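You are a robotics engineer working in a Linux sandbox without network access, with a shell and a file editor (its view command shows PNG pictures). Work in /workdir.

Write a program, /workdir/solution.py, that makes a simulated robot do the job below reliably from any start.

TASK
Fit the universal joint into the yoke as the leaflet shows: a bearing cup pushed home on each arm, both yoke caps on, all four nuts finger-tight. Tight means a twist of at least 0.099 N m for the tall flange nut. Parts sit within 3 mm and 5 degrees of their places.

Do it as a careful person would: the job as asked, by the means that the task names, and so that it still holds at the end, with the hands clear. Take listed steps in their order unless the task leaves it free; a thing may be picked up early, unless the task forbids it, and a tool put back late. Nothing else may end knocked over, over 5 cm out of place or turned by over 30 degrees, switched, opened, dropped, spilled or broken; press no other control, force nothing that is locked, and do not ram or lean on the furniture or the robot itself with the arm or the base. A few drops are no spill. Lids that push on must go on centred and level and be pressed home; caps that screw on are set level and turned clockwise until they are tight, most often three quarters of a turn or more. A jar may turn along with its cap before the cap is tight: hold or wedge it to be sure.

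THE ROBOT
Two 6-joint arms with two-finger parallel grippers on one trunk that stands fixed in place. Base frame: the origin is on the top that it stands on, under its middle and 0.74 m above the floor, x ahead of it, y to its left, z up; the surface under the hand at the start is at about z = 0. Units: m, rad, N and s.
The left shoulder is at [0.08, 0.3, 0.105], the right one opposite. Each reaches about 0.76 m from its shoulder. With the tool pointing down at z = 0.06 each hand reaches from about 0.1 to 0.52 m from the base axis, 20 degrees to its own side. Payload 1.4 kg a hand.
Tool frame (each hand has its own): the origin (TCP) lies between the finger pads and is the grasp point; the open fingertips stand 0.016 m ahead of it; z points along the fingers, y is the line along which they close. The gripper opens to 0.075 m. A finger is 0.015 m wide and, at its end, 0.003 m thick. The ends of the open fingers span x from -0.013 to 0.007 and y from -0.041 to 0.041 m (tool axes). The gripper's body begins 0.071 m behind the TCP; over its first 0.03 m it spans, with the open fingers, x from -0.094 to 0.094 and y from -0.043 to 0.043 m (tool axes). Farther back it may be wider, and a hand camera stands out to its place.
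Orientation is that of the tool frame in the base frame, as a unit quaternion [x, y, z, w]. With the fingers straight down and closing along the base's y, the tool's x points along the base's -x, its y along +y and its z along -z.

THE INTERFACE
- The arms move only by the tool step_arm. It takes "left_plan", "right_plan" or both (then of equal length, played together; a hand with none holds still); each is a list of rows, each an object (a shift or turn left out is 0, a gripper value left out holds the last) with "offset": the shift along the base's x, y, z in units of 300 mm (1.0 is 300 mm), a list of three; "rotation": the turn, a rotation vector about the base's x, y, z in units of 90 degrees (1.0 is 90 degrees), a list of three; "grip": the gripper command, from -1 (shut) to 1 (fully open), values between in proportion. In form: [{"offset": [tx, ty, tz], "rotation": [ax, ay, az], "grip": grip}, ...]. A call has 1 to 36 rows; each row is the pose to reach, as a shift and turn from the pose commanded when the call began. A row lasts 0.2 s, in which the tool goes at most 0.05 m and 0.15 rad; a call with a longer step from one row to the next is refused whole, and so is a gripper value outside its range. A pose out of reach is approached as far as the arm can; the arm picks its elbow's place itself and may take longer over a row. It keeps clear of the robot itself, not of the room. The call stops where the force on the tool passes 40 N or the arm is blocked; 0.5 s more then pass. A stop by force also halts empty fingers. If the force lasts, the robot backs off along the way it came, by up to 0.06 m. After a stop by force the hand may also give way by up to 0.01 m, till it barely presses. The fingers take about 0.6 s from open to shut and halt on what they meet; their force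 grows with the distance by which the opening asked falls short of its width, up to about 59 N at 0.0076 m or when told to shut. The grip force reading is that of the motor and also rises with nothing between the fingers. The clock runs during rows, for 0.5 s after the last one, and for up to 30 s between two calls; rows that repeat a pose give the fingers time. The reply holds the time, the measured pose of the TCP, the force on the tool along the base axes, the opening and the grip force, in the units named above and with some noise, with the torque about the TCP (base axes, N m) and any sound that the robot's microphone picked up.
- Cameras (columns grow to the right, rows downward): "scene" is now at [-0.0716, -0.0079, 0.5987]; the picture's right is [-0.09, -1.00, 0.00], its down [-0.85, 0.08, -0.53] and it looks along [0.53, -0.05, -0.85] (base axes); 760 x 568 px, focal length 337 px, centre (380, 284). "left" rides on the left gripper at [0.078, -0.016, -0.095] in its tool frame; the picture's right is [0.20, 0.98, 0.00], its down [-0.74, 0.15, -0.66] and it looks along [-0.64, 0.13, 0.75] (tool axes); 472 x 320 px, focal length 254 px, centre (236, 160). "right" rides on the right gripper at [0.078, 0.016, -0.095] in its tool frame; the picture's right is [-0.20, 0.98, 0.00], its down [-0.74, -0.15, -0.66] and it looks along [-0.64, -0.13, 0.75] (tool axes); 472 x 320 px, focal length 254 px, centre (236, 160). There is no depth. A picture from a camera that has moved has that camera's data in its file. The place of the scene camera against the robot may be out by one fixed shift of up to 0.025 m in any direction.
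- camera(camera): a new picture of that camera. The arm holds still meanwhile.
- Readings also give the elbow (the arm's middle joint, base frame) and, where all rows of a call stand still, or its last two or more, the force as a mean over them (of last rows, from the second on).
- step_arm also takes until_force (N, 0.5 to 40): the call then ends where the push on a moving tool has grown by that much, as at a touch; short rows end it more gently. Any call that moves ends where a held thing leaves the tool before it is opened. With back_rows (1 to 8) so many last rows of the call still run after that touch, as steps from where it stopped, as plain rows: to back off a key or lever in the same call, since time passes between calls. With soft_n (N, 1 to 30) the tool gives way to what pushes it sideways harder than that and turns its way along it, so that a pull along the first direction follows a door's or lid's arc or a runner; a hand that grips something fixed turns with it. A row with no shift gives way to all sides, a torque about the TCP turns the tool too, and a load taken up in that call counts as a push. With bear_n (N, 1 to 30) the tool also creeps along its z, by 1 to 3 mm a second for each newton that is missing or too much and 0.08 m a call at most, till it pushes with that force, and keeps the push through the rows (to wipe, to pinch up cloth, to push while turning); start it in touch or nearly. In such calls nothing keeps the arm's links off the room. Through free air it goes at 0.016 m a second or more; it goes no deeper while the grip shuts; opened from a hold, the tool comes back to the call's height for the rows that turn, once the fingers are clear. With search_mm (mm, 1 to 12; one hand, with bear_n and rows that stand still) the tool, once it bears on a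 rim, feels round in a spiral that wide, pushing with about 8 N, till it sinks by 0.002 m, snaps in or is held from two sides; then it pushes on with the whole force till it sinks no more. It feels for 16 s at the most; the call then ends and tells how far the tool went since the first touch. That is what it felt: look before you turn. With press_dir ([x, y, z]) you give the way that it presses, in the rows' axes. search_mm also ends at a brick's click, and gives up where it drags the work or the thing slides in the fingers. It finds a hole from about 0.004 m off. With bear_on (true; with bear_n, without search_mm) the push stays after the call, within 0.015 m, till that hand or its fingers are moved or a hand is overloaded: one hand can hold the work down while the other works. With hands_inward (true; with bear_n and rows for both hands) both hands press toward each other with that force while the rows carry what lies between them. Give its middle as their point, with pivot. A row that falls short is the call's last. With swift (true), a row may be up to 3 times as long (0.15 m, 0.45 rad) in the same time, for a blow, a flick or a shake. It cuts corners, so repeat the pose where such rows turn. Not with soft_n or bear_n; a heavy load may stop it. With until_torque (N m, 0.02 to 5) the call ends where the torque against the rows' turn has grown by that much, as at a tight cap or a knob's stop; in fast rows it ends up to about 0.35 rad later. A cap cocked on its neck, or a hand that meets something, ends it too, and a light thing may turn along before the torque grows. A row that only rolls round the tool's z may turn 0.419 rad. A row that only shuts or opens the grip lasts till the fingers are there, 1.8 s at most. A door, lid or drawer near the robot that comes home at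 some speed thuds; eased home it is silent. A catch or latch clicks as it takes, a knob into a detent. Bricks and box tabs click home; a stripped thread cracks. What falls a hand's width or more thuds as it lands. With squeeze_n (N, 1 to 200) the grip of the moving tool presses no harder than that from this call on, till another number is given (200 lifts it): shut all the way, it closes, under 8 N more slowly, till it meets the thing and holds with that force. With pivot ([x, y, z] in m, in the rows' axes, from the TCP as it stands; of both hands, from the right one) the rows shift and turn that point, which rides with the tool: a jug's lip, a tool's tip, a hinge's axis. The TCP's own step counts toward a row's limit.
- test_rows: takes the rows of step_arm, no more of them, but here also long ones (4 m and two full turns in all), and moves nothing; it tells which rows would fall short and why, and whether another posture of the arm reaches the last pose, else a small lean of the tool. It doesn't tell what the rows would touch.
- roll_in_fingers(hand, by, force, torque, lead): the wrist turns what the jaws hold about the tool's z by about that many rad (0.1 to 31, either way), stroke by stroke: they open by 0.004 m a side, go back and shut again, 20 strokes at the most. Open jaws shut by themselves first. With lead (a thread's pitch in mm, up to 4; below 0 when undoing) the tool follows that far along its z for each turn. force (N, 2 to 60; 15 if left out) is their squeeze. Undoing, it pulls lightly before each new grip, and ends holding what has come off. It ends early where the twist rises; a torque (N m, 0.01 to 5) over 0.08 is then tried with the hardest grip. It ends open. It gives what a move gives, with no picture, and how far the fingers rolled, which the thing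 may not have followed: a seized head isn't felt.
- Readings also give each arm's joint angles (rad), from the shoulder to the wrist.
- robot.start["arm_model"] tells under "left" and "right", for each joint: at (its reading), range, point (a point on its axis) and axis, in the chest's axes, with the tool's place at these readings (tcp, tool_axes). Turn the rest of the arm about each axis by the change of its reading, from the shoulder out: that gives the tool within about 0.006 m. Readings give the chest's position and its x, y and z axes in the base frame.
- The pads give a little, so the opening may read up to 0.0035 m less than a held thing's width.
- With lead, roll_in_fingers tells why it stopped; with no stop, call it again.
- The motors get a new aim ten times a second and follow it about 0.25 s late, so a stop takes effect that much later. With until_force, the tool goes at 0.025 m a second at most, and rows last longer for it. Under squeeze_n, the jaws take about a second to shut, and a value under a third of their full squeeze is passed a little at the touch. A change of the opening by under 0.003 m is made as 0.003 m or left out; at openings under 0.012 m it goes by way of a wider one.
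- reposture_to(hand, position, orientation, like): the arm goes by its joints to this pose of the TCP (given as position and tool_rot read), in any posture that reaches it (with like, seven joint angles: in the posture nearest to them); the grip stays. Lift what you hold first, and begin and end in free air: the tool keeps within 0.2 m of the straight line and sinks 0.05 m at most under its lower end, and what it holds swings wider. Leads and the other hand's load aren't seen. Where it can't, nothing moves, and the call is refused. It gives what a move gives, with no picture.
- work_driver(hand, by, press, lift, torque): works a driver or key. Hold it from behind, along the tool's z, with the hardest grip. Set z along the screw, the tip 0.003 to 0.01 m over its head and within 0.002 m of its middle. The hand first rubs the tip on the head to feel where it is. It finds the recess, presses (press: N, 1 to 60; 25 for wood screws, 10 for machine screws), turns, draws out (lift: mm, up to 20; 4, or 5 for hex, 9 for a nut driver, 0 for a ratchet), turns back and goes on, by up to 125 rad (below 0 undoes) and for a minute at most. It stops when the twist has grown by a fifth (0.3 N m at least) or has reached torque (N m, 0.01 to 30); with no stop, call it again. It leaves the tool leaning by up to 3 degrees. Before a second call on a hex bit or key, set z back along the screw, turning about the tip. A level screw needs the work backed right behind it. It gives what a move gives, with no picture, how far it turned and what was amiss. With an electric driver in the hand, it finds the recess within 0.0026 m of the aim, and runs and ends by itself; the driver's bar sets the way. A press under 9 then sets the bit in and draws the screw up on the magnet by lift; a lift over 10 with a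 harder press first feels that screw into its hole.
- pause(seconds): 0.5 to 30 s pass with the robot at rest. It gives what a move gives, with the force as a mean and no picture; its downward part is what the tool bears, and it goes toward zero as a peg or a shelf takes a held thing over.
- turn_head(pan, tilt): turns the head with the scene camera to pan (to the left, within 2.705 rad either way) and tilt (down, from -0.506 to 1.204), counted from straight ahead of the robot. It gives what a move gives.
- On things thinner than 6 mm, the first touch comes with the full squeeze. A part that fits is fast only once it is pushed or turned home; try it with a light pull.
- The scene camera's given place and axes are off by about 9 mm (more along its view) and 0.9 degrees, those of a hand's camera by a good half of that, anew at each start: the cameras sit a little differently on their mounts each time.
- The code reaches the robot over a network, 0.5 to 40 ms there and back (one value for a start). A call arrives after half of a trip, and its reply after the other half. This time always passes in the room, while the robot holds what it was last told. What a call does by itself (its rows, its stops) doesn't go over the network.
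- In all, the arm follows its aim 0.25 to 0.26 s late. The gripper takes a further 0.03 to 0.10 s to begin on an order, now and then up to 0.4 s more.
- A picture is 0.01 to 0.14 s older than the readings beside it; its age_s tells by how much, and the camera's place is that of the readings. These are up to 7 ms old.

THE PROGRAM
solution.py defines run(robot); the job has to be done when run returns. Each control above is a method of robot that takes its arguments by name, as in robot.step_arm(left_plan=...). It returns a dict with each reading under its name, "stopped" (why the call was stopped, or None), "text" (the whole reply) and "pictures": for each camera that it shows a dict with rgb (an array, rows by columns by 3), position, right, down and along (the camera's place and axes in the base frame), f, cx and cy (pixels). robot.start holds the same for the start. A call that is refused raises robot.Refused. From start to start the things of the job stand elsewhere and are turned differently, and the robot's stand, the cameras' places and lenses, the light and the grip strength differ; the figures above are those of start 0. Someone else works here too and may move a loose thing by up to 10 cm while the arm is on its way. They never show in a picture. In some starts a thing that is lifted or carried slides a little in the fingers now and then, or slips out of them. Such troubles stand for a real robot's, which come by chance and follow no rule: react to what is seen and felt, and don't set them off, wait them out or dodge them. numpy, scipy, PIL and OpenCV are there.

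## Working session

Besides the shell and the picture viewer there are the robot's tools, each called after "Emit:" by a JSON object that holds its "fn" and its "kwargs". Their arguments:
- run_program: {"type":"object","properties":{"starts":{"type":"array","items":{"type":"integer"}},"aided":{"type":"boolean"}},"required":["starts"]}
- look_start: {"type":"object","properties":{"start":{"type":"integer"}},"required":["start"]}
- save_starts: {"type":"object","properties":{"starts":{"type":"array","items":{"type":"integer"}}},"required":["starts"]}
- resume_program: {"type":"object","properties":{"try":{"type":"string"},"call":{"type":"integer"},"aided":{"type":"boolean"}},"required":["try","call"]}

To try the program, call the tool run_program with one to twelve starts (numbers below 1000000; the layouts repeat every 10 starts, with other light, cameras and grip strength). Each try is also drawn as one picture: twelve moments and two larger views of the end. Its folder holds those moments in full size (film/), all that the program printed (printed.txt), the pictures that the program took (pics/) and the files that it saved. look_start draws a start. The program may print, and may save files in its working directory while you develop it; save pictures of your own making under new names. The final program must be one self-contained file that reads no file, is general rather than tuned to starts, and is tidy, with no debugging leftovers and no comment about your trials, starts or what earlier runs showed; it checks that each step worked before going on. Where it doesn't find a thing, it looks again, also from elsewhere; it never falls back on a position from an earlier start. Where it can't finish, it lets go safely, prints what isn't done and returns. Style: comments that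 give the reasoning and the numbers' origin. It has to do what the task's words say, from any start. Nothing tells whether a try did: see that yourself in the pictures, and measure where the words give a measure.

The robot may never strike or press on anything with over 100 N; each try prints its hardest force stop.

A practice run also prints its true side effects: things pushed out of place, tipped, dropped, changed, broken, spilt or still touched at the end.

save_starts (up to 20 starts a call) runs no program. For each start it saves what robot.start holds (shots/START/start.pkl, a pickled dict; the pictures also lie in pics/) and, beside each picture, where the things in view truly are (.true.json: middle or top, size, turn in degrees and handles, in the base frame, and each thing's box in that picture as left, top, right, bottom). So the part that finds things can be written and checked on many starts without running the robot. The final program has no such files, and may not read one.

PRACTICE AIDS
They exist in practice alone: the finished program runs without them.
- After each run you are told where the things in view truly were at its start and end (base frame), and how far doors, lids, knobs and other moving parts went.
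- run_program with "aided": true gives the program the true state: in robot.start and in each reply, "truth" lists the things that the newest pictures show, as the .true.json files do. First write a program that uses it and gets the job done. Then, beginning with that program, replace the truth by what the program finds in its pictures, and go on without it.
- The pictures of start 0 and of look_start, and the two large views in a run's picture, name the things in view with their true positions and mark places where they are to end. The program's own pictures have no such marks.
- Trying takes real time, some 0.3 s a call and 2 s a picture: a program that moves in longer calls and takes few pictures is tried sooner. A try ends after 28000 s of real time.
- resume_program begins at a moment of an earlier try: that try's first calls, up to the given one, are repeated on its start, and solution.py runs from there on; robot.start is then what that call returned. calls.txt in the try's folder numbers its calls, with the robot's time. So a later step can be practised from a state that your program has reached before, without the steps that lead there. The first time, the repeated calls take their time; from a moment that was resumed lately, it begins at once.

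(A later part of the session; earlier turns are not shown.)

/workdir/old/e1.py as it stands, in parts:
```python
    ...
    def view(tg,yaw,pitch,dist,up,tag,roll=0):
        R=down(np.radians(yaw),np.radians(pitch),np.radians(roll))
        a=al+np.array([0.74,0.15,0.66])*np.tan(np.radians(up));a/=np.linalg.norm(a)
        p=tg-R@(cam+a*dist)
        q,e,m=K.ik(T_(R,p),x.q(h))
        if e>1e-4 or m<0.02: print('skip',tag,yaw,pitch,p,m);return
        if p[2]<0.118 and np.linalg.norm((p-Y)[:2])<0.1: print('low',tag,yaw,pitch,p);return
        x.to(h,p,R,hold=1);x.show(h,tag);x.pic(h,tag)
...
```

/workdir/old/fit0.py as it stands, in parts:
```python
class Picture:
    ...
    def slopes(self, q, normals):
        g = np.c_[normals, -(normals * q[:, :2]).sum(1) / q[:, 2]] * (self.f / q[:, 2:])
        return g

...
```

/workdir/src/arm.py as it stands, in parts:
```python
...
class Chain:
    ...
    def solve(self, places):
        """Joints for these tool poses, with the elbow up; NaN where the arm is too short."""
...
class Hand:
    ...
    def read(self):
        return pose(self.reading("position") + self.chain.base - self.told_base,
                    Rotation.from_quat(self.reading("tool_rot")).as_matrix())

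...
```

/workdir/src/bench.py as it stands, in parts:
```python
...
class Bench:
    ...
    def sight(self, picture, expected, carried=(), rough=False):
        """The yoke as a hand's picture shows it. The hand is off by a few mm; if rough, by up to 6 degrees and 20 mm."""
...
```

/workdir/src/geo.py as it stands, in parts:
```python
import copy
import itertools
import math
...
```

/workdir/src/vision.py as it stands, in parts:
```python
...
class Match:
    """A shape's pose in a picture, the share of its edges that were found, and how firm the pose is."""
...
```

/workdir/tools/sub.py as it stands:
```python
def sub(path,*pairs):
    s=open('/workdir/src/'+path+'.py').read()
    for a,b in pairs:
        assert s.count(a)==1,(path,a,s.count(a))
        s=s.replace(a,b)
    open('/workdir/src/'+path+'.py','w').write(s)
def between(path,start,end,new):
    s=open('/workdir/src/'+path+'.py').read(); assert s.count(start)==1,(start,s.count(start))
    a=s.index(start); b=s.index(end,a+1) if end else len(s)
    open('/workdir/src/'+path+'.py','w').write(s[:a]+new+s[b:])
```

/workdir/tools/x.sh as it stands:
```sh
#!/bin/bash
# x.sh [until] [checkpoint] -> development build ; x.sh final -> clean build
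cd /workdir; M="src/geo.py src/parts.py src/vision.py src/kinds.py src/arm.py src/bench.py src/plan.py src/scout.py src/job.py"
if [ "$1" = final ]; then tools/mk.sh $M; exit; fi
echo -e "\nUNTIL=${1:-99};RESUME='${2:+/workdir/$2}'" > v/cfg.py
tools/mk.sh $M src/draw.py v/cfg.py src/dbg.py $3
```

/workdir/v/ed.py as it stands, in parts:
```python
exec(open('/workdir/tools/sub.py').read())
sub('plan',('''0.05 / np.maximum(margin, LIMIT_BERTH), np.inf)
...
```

```bash
cd /workdir && cat src/vision.py
```

```text
# ---------------------------------------------------------------- pictures

# Tints as (log red/blue, log green/the other two), counted from the bench's green: that takes
# out each camera's colour cast, and being ratios they do not change in a shadow.
TINTS = {"green": (0, 0), "wood": (0.52, -0.13), "yellow": (1.53, 0.32), "blue": (-0.45, -0.13),
         "brown": (0.45, -0.23), "red": (1.45, -0.55), "grey": (0.12, -0.18)}
BALL = unit(np.delete(grid(*[(-1, 0, 1)] * 3), 13, axis=0))     # 26 points of a unit ball


class Match:
    """A shape's pose in a picture, the share of its edges that were found, and how firm the pose is."""

    def __init__(self, place, share, count, firmness):
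        self.place, self.share, self.count, self.firmness = place, share, count, firmness


class Picture:
    def __init__(self, shot, bench_tint=None):
        self.smooth = cv2.GaussianBlur(shot["rgb"].astype(np.float32), (0, 0), 0.6)
        self.f, self.centre = shot["f"], np.array([shot["cx"], shot["cy"]]) - 0.5
        self.extent = np.array(self.smooth.shape[1::-1])
        u, _, v = np.linalg.svd(np.array([shot["right"], shot["down"], shot["along"]]).T)
        self.told = pose(shot["position"], u @ v)
        self.camera = self.told
        self.in_front = []      # (shape, pose in the camera's frame) of the camera's own fingers
        logs = np.log(self.smooth + 4)
        tint = np.dstack([logs[..., 0] - logs[..., 2], logs[..., 1] - (logs[..., 0] + logs[..., 2]) / 2])
        self.light = self.smooth.mean(2)
        bench = (tint[..., 1] > 0.13) & (np.abs(tint[..., 0] + 0.05) < 0.3) & (self.light > 40)
        if bench.mean() > 0.1:
            bench_tint = (np.median(tint[bench], axis=0), float(np.median(self.light[bench])))
        self.bench_tint = bench_tint or (np.array([-0.05, 0.19]), 90.0)
        self.tint = (tint - self.bench_tint[0]).astype(np.float32)
        self.light /= self.bench_tint[1]
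        self._maps = {}

    def seen_from(self, camera):
        """The same picture, with nothing known to be in front, as if taken from another pose."""
        other = copy.copy(self)
        other.camera, other.in_front = camera, []
        return other

    def project(self, points):
        q = carry(inverse(self.camera), points)
        return q[..., :2] / np.maximum(q[..., 2:], 0.005) * self.f + self.centre

    def rays(self, pixels):
        flat = (np.asarray(pixels, float) - self.centre) / self.f
        return np.concatenate([flat, np.ones_like(flat[..., :1])], -1) @ self.camera[:3, :3].T

    def on_level(self, pixels, height):
        """Where the rays through these pixels meet a level plane."""
        rays = self.rays(pixels)
        return self.camera[:3, 3] + rays * (height - self.camera[2, 3]) / np.minimum(rays[..., 2:], -0.02)

    def inside(self, pixels, border=3):
        return ((pixels > border) & (pixels < self.extent - 1 - border)).all(-1)

    def visible(self, points, others=()):
        """Which points are in the picture and behind neither the fingers nor the other things."""
        seen = self.inside(self.project(points)) & (carry(inverse(self.camera), points)[:, 2] > 0.02)
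        for shape, place in self.fingers() + list(others):
            back, index = inverse(place), np.flatnonzero(seen)
            seen[index] = ~shape.hides(carry(back, self.camera[:3, 3]), carry(back, points[index]), 0.6 * MM)
        return seen

    def cover(self, solids=(), berth=0.0, balls=()):
        """Which pixels are covered by these (shape, pose), grown by the berth, or by these (centre, radius)."""
        mask, back = np.zeros(self.light.shape, np.uint8), inverse(self.camera)
        hulls = [carry(place, corners)[:, None] + berth * BALL for shape, place in solids for corners, _ in shape.pieces]
        for hull in hulls + [centre + radius * BALL for centre, radius in balls]:
            hull = hull.reshape(-1, 3)
            if carry(back, hull)[:, 2].max() > 0.02:
                cv2.fillConvexPoly(mask, cv2.convexHull(self.project(hull).round().astype(np.int32)), 1)
        return mask > 0

    def fingers(self):
        return [(shape, self.camera @ T) for shape, T in self.in_front]

    def trace(self, shape, place, others=()):
        """The visible edge points of a shape: weights, places, pixels and normals in the picture."""
        eye = carry(inverse(place), self.camera[:3, 3])
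        local = shape.outline(eye)
        index = np.flatnonzero(~shape.hides(eye, local, -0.3 * MM))
        index = index[self.visible(carry(place, local[index]), others)]
        points = carry(place, local[index])
        pixels = self.project(points)
        along = self.project(points + 1e-4 * shape.tangents[index] @ place[:3, :3].T) - pixels
        # Edges that fall on one line of the picture are to count once. Points lie about 2.5 mm apart.
        flat = (pixels * size(eye) / self.f / (2 * MM)).astype(np.float32)
        crowd = np.exp(-(flat[:, :1] - flat[:, 0]) ** 2 - (flat[:, 1:] - flat[:, 1]) ** 2).sum(1)
        return shape.weights[index] / np.maximum(crowd / 1.5, 1), points, pixels, unit(along[:, ::-1] * [1, -1])

    def nearest_edges(self, pixels, normals, reach):
        """For each point: how far along its normal a colour step lies (pixels), and how clear it is."""
        steps = np.arange(-reach - 1, reach + 1.01, 0.5)
        line = pixels[:, None] + steps[:, None] * normals[:, None]
        side = normals[:, None, ::-1] * [1, -1]
        colours = sum(cv2.remap(self.smooth, (line + k * side).astype(np.float32), None, cv2.INTER_CUBIC,
                                borderMode=cv2.BORDER_REPLICATE) for k in (-1, 0, 1)) / 3
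        slope = np.linalg.norm(colours[:, 2:] - colours[:, :-2], axis=2)
        middle, steps = slope[:, 1:-1], steps[2:-2]
        clear = middle / (middle + 6 + 0.08 * colours[:, 2:-2].mean(2))
        peak = (middle > slope[:, :-2]) & (middle >= slope[:, 2:])
        merit = peak * clear * np.exp(-0.5 * (steps / (0.6 * reach)) ** 2)
        rows, k = np.arange(len(pixels)), merit.argmax(1)
        a, b, c = slope[rows, k], slope[rows, k + 1], slope[rows, k + 2]
        found = merit[rows, k] > 0
        return found * (steps[k] + 0.25 * (a - c) / np.minimum(a - 2 * b + c, -1e-6)), found * clear[rows, k]

    def fit(self, pieces, start, expected, firmness, others=(), reaches=(4, 3, 2, 2)):
        """Move a rigid group of (shape, pose in the group) till its edges lie on the picture's.

        Beside the edges, the expected pose pulls with the given firmness.
        """
        place, seen, share, count = start, np.zeros((6, 6)), 0.0, 0
        for reach in reaches:
            placed = [(shape, place @ T) for shape, T in pieces]
            traces = [self.trace(*one, placed[:k] + placed[k + 1:] + list(others)) for k, one in enumerate(placed)]
            weights, points, pixels, normals = (np.concatenate(column) for column in zip(*traces))
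            if len(points) < 12:
                return Match(start, 0.0, 0, np.zeros((6, 6)))
            offsets, clear = self.nearest_edges(pixels, normals, reach)
            q = carry(inverse(self.camera), points)
            push = (np.c_[normals, -(normals * q[:, :2]).sum(1) / q[:, 2]] * self.f / q[:, 2:]) @ self.camera[:3, :3].T
            slopes = np.c_[push, np.cross(points - place[:3, 3], push)]
            step, pull = np.zeros(6), firmness @ gap(place, expected)
            for _ in range(5):
                left = offsets - slopes @ step
                trust = weights * clear ** 2 / (1 + (left / (0.2 * reach)) ** 2) / (0.25 * reach) ** 2
                seen = slopes.T @ (slopes * trust[:, None])
                step = np.linalg.solve(seen + firmness, slopes.T @ (trust * offsets) + pull)
            place, count = nudged(place, step), len(points)
            share = float(np.average((np.abs(left) < 0.8) & (clear > 0.2), weights=weights))
        return Match(place, share, count, seen)

    def shows_through(self, shape, place, others):
        """The share of the edges behind a part that show all the same: about 0.8 if it isn't there."""
        back, shown = inverse(place), [0.5] * 4
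        for k, other in enumerate(others):
            _, points, pixels, normals = self.trace(*other, others[:k] + others[k + 1:])
            behind = shape.hides(carry(back, self.camera[:3, 3]), carry(back, points), -MM)
            if behind.any():
                offsets, clear = self.nearest_edges(pixels[behind], normals[behind], 2)
                shown += list((np.abs(offsets) < 1) & (clear > 0.2))
        return float(np.mean(shown))

    def like(self, name, slack=1.0):
        """From 1 to 0: how near each pixel's tint is to a named one."""
        a, b = TINTS[name]
        spread = slack * (0.09 + 0.25 * abs(a)), slack * (0.055 + 0.2 * abs(b))
        return np.exp(-0.5 * (((self.tint[..., 0] - a) / spread[0]) ** 2 + ((self.tint[..., 1] - b) / spread[1]) ** 2))

    def map(self, name):
        """From 1 to below 0: how well each pixel suits a colour, or an edge in one of 8 directions."""
        if name not in self._maps:
            if name in range(8):
                gx, gy = (cv2.Sobel(self.smooth, cv2.CV_32F, *d) / 8 for d in ((1, 0), (0, 1)))
                xx, xy, yy = (gx * gx).sum(2), (gx * gy).sum(2), (gy * gy).sum(2)
                slope, angle = np.sqrt(xx + yy), 0.5 * np.arctan2(2 * xy, xx - yy)
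                clear = slope / (slope + 6 + 0.08 * self.smooth.mean(2))
                for k in range(8):      # 0.27 is the mean of the eighth power of a cosine
                    aligned = clear * (np.cos(angle - k * math.pi / 8) ** 8 - 0.27)
                    self._maps[k] = cv2.GaussianBlur(aligned.astype(np.float32), (0, 0), 0.8)
                return self._maps[name]
            if name == "ground":
                value = np.max([self.like(n) for n in ("green", "wood", "blue")], 0) * np.clip(self.light / 0.3, 0, 1)
            elif name == "dark":
                value = np.clip((0.65 - self.light) / 0.25, 0, 1) * self.like("grey", 2.2)
            elif name == "dull":
                value = np.maximum(np.clip((1.2 - self.light) / 0.35, 0, 1) * self.like("grey", 1.5), self.map("dark") + 0.5)
            elif name == "bright":
                value = np.clip((self.light - 0.7) / 0.5, 0, 1) * self.like("grey", 1.6) * (1 - self.like("green"))
            else:
                value = self.like(name)
            self._maps[name] = (value - 0.5).astype(np.float32)
        return self._maps[name]

    def template(self, pieces, place, others=(), alone=False):
        """What the picture should show of a group: (map, pixel, weight), the weights adding up to 1 or 2.

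        Alone: bench, board or plate should show all round it.
        """
        placed = [(shape, place @ T) for shape, T in pieces]
        edges, colours, rim = [], [], []
        for k, (shape, T) in enumerate(placed):
            rest = placed[:k] + placed[k + 1:] + list(others)
            weights, points, pixels, normals = self.trace(shape, T, rest)
            directions = np.round(np.arctan2(normals[:, 1], normals[:, 0]) / (math.pi / 8)).astype(int) % 8
            edges += zip(directions.tolist(), pixels, weights)
            eye = carry(inverse(T), self.camera[:3, 3])
            spots = carry(T, shape.spots)
            seen = ~shape.hides(eye, shape.spots + 0.3 * MM * unit(eye - shape.spots), -0.2 * MM) & self.visible(spots, rest)
            colours += [(name, pixel, 1.0) for name, pixel, ok in zip(shape.spot_colours, self.project(spots), seen) if ok]
            if alone and len(points):
                beside = np.vstack([pixels[::3] + way * 3 * normals[::3] for way in (1, -1)])
                far = self.camera[:3, 3] + unit(self.rays(beside)) * (size(eye) + 0.05)
                free = ~shape.hides(eye, carry(inverse(T), far), 2 * size(eye) / self.f) & self.visible(far, rest)
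                rim += [("ground", pixel, 1.0) for pixel in beside[free]]
        if len(edges) < 12:
            return []
        return [(name, pixel, share * weight / sum(entry[2] for entry in group))
                for group, share in ((edges, 1.0), (colours, 0.35), (rim, 0.3)) for name, pixel, weight in group]

    def slide(self, template, radius):
        """The best score of a template within so many pixels of where it is, and the shift to there."""
        span = 2 * radius + 1
        scores, padded = np.zeros((span, span), np.float32), {}
        for name, pixel, weight in template:
            if name not in padded:
                padded[name] = np.pad(self.map(name), radius)
            x, y = int(pixel[0] + 0.5), int(pixel[1] + 0.5)
            scores += np.float32(weight) * padded[name][y:y + span, x:x + span]
        y, x = np.unravel_index(scores.argmax(), scores.shape)
        return float(scores[y, x]), np.array([x - radius, y - radius])

    def search(self, pieces, places, radius, others=(), alone=False, level=True):
        """Slide a group about each of the places; (score, pose), best first.

        Level: it keeps its height, else its distance from the camera.
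        """
        results = []
        for place in places:
            template = self.template(pieces, place, others, alone)
            if template:
                score, shift = self.slide(template, radius)
                middle = np.mean([pixel for _, pixel, _ in template], axis=0)
                if level:
                    moved = np.diff(self.on_level([middle, middle + shift], place[2, 3]), axis=0)[0]
                else:
                    moved = np.diff(self.rays([middle, middle + shift]), axis=0)[0] * carry(inverse(self.camera), place[:3, 3])[2]
                results.append((score, pose(moved) @ place))
        return sorted(results, key=lambda result: -result[0])


def single(shape):
    return [(shape, np.eye(4))]


def in_the_way(solids, point, eyes, margin):
    """For each eye: how many of the (shape, pose), grown by the margin, hide the point from it."""
    return sum(shape.hides(carry(inverse(place), point), carry(inverse(place), eyes), margin) for shape, place in solids)
```

```bash
cd /workdir && for r in 040 041 042 043 044 047; do for d in runs/${r}_*; do echo $d $(tail -1 $d/log.txt); done; done | cut -c1-80; grep -n "\.firmness\|\.count\b" src/*.py | cut -c1-120; python3 -m pyflakes solution.py 2>&1 | head
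```

```text
runs/040_start20 [296] end t 699.4 real 743 cpu 160
runs/041_start20
runs/042_start20 [298] end t 547.7 real 323 cpu 47
runs/043_start18 [1017] end t 1794.3 real 1739 cpu 247
runs/043_start22 [1191] end t 2124.9 real 2064 cpu 354
runs/043_start26 [918] end t 1602.4 real 1538 cpu 228
runs/043_start37 [1111] end t 2029.9 real 1948 cpu 315
runs/044_start30 [368] end t 816.2 real 1360 cpu 268
runs/044_start31 [1165] end t 2031.1 real 2591 cpu 298
runs/044_start33 [955] end t 1693.6 real 2200 cpu 272
runs/044_start34 [1276] end t 2228.3 real 2763 cpu 305
runs/044_start35 [1006] end t 1744.5 real 2244 cpu 278
runs/044_start39 [1208] end t 2118.7 real 2669 cpu 319
runs/044_start42 [1088] end t 1972.6 real 2453 cpu 324
runs/044_start43 [1004] end t 1866.1 real 2336 cpu 305
runs/044_start47 [1183] end t 2060.2 real 2659 cpu 282
runs/044_start48 [987] end t 1722.0 real 2235 cpu 254
runs/047_start50 [1112] end t 2228.4 real 3764 cpu 475
runs/047_start51 [1049] end t 1873.0 real 3233 cpu 351
runs/047_start52 [1021] end t 1819.6 real 3158 cpu 296
runs/047_start53 [272] end t 727.7 real 1355 cpu 301
runs/047_start54 [1147] end t 1981.9 real 3398 cpu 264
runs/047_start55 [1031] end t 1872.3 real 3217 cpu 332
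runs/047_start56 [1059] end t 1894.9 real 3292 cpu 308
runs/047_start57 [964] end t 1751.6 real 2906 cpu 268
runs/047_start58 [1003] end t 1737.8 real 3006 cpu 267
runs/047_start59 [1084] end t 1994.2 real 3465 cpu 394
src/bench.py:232:            if match.count > 30:
src/bench.py:256:        for kind in (kind for kind in KINDS if sum(thing.kind is kind for thing in self.fitted) < kind.
src/dbg.py:71:            if not(sh is YOKE and _tag[0]=='calibrate'): log(f'      fit {_name(sh)} {m.share:.2f} n{m.cou
src/job.py:75:            if match.share > 0.45 and match.count > 50:
src/job.py:93:        if match is None or match.count < 30:
src/kinds.py:113:        self.name, self.count, self.shape = name, count, shape
src/scout.py:130:            picture.tied = match.share > 0.62 and match.count > 40
src/vision.py:16:        self.place, self.share, self.count, self.firmness = place, share, count, firmness
python3.13: No module named pyflakes
```

```bash
cd /workdir && cat > v/e.py <<'E'
exec(open('/workdir/tools/sub.py').read())
sub('vision',('''    """A shape's pose in a picture, the share of its edges that were found, and how firm the pose is."""

    def __init__(self, place, share, count, firmness):
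        self.place, self.share, self.count, self.firmness = place, share, count, firmness
''','''    """A shape's pose in a picture, the share of its edge points that were found, and how many were in view."""

    def __init__(self, place, share, count):
        self.place, self.share, self.count = place, share, count
'''),
('''        place, seen, share, count = start, np.zeros((6, 6)), 0.0, 0
''','''        place, share, count = start, 0.0, 0
'''),
('''return Match(start, 0.0, 0, np.zeros((6, 6)))''','''return Match(start, 0.0, 0)'''),
('''                seen = slopes.T @ (slopes * trust[:, None])
                step = np.linalg.solve(seen + firmness, slopes.T @ (trust * offsets) + pull)
''','''                step = np.linalg.solve(slopes.T @ (slopes * trust[:, None]) + firmness, slopes.T @ (trust * offsets) + pull)
'''),
('''return Match(place, share, count, seen)''','''return Match(place, share, count)'''))
sub('geo',('''import copy
import itertools''','''"""Fits a universal joint into its yoke: the spider, four bearing cups, two caps and four nuts.

The arms' readings are off by some millimetres and degrees, and the fits leave less than one. So the
work goes by sight. The edges of known shapes are fitted to the hands' pictures; the yoke, which is
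bolted down, is the mark from which each arm's errors are reckoned and against which a held part is
lined up. A map of the bench tells where parts may lie and where the arms have room.

Each step is chosen from what is in the hand and in the yoke, and is checked in a picture. Thus a part
that was moved, has slid or has fallen is simply found and taken anew.
"""
import copy
import itertools'''))
E
python3 v/e.py; tools/x.sh; ls runs/047_start58 | grep -v "^[dpm][0-9]\|^ck"; ls runs/047_start58/film; grep -n "measure" runs/047_start58/log.txt | cut -c1-150 | sed -n 1,22p
```

```text
calls.txt
film
film.png
log.txt
pics
printed.txt
solution.py
00_0s.png
01_45s.png
02_98s.png
03_164s.png
04_257s.png
05_398s.png
06_615s.png
07_805s.png
08_991s.png
09_1158s.png
10_1431s.png
11_1738s.png
140:[61]    measure -> [282.7 -39.7 66.8 0.2 0.4 -89.6] (0.2s) off seat[-1.5 -0.1 0.8] truth [1 -0 -1] y90.0 t0
266:[109]    measure -> [282.1 -80.7 66.3 -0.1 0.1 89.2] (0.1s) off seat[-7.4 0.7 -0.0] truth [1 0 -0] y0.0 t91
288:[120]    measure -> [282.4 -72.1 66.2 -0.3 0.3 90.6] (0.1s) off seat[0.7 0.5 -0.1] truth [0 -0 -0] y1.0 t90
484:[183]    measure -> [283.0 -3.7 66.1 0.1 0.1 -89.8] (0.1s) off seat[-5.8 0.1 -0.2] truth [-0 0 -0] y-180.0 t90
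506:[193]    measure -> [283.0 -10.6 66.5 0.4 0.4 -90.0] (0.1s) off seat[0.9 0.4 0.2] truth [-0 0 -1] y-180.0 t90
702:[261]    measure -> [317.0 -43.2 66.5 -0.8 0.0 180.0] (0.1s) off seat[-1.9 0.2 0.2] truth [-0 -0 -1] y90.0 t91
724:[272]    measure -> [314.5 -42.2 66.3 -0.0 0.0 180.0] (0.1s) off seat[0.1 0.2 0.0] truth [0 0 -0] y90.0 t90
842:[309]    measure -> [244.7 -41.8 66.2 -0.0 -1.9 0.9] (0.2s) off seat[-5.9 0.0 -0.1] truth [0 -0 -1] y-89.0 t95
864:[320]    measure -> [251.0 -42.4 66.6 -0.0 0.6 0.2] (0.1s) off seat[0.0 -0.5 0.3] truth [-0 0 -1] y-90.0 t90
877:[322]    measure -> [283.3 -74.9 66.4 -0.7 0.7 90.1] (0.1s) off seat[-1.0 -0.2 0.1] truth [-0 -0 -0] y0.0 t90
890:[324]    measure -> [283.5 -9.6 66.5 0.8 0.8 -90.2] (0.2s) off seat[0.3 0.4 0.2] truth [-1 0 -0] y-180.0 t90
903:[326]    measure -> [315.3 -42.1 66.3 -4.8 0.0 -179.8] (0.1s) off seat[0.5 0.1 0.0] truth [0 -0 -0] y90.0 t90
976:[348]     step_arm stopped in row 6 (right hand): the held thing left the tool; the commanded pose is now the measured one ['stopped in row 6 (rig
977:[349] PRINT Working on the first cap: stopped in row 6 (right hand): the held thing left the tool; the commanded pose is now the measured one.
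1201:[423]    measure -> [282.9 -74.4 75.1 -0.3 0.9 0.7] (0.2s) off seat[0.1 -0.1 -0.4] truth [-0 0 1] y-179.0 t0
1328:[467]    measure -> [283.7 -7.8 75.2 0.2 0.3 0.2] (0.2s) off seat[0.9 0.5 -0.3] truth [-1 1 1] y-180.0 t0
1435:[499]    measure -> [304.9 -74.9 100.4 0.6 -0.3 -90.5] (0.3s) off seat[0.6 -0.9 1.4] truth [1 1 -1] y60.0 t0
1521:[583]     step_arm stopped in row 23 (right hand): the torque grew by the amount asked; the commanded pose is now the measured one ['stopped in r
1522:[583]    turn stopped in row 23 (right hand): the torque grew by the amount asked; the commanded pose is now the measured one by 149 at[305.5 -75
1529:[590]     step_arm stopped in row 3 (right hand): the torque grew by the amount asked; the commanded pose is now the measured one ['stopped in ro
1530:[590]    turn stopped in row 3 (right hand): the torque grew by the amount asked; the commanded pose is now the measured one by 7 at[305.5 -74.4 
1649:[628]    measure -> [259.5 -8.4 99.4 0.1 0.3 -89.6] (0.3s) off seat[0.1 -0.2 0.4] truth [0 0 -0] y-180.0 t0
```

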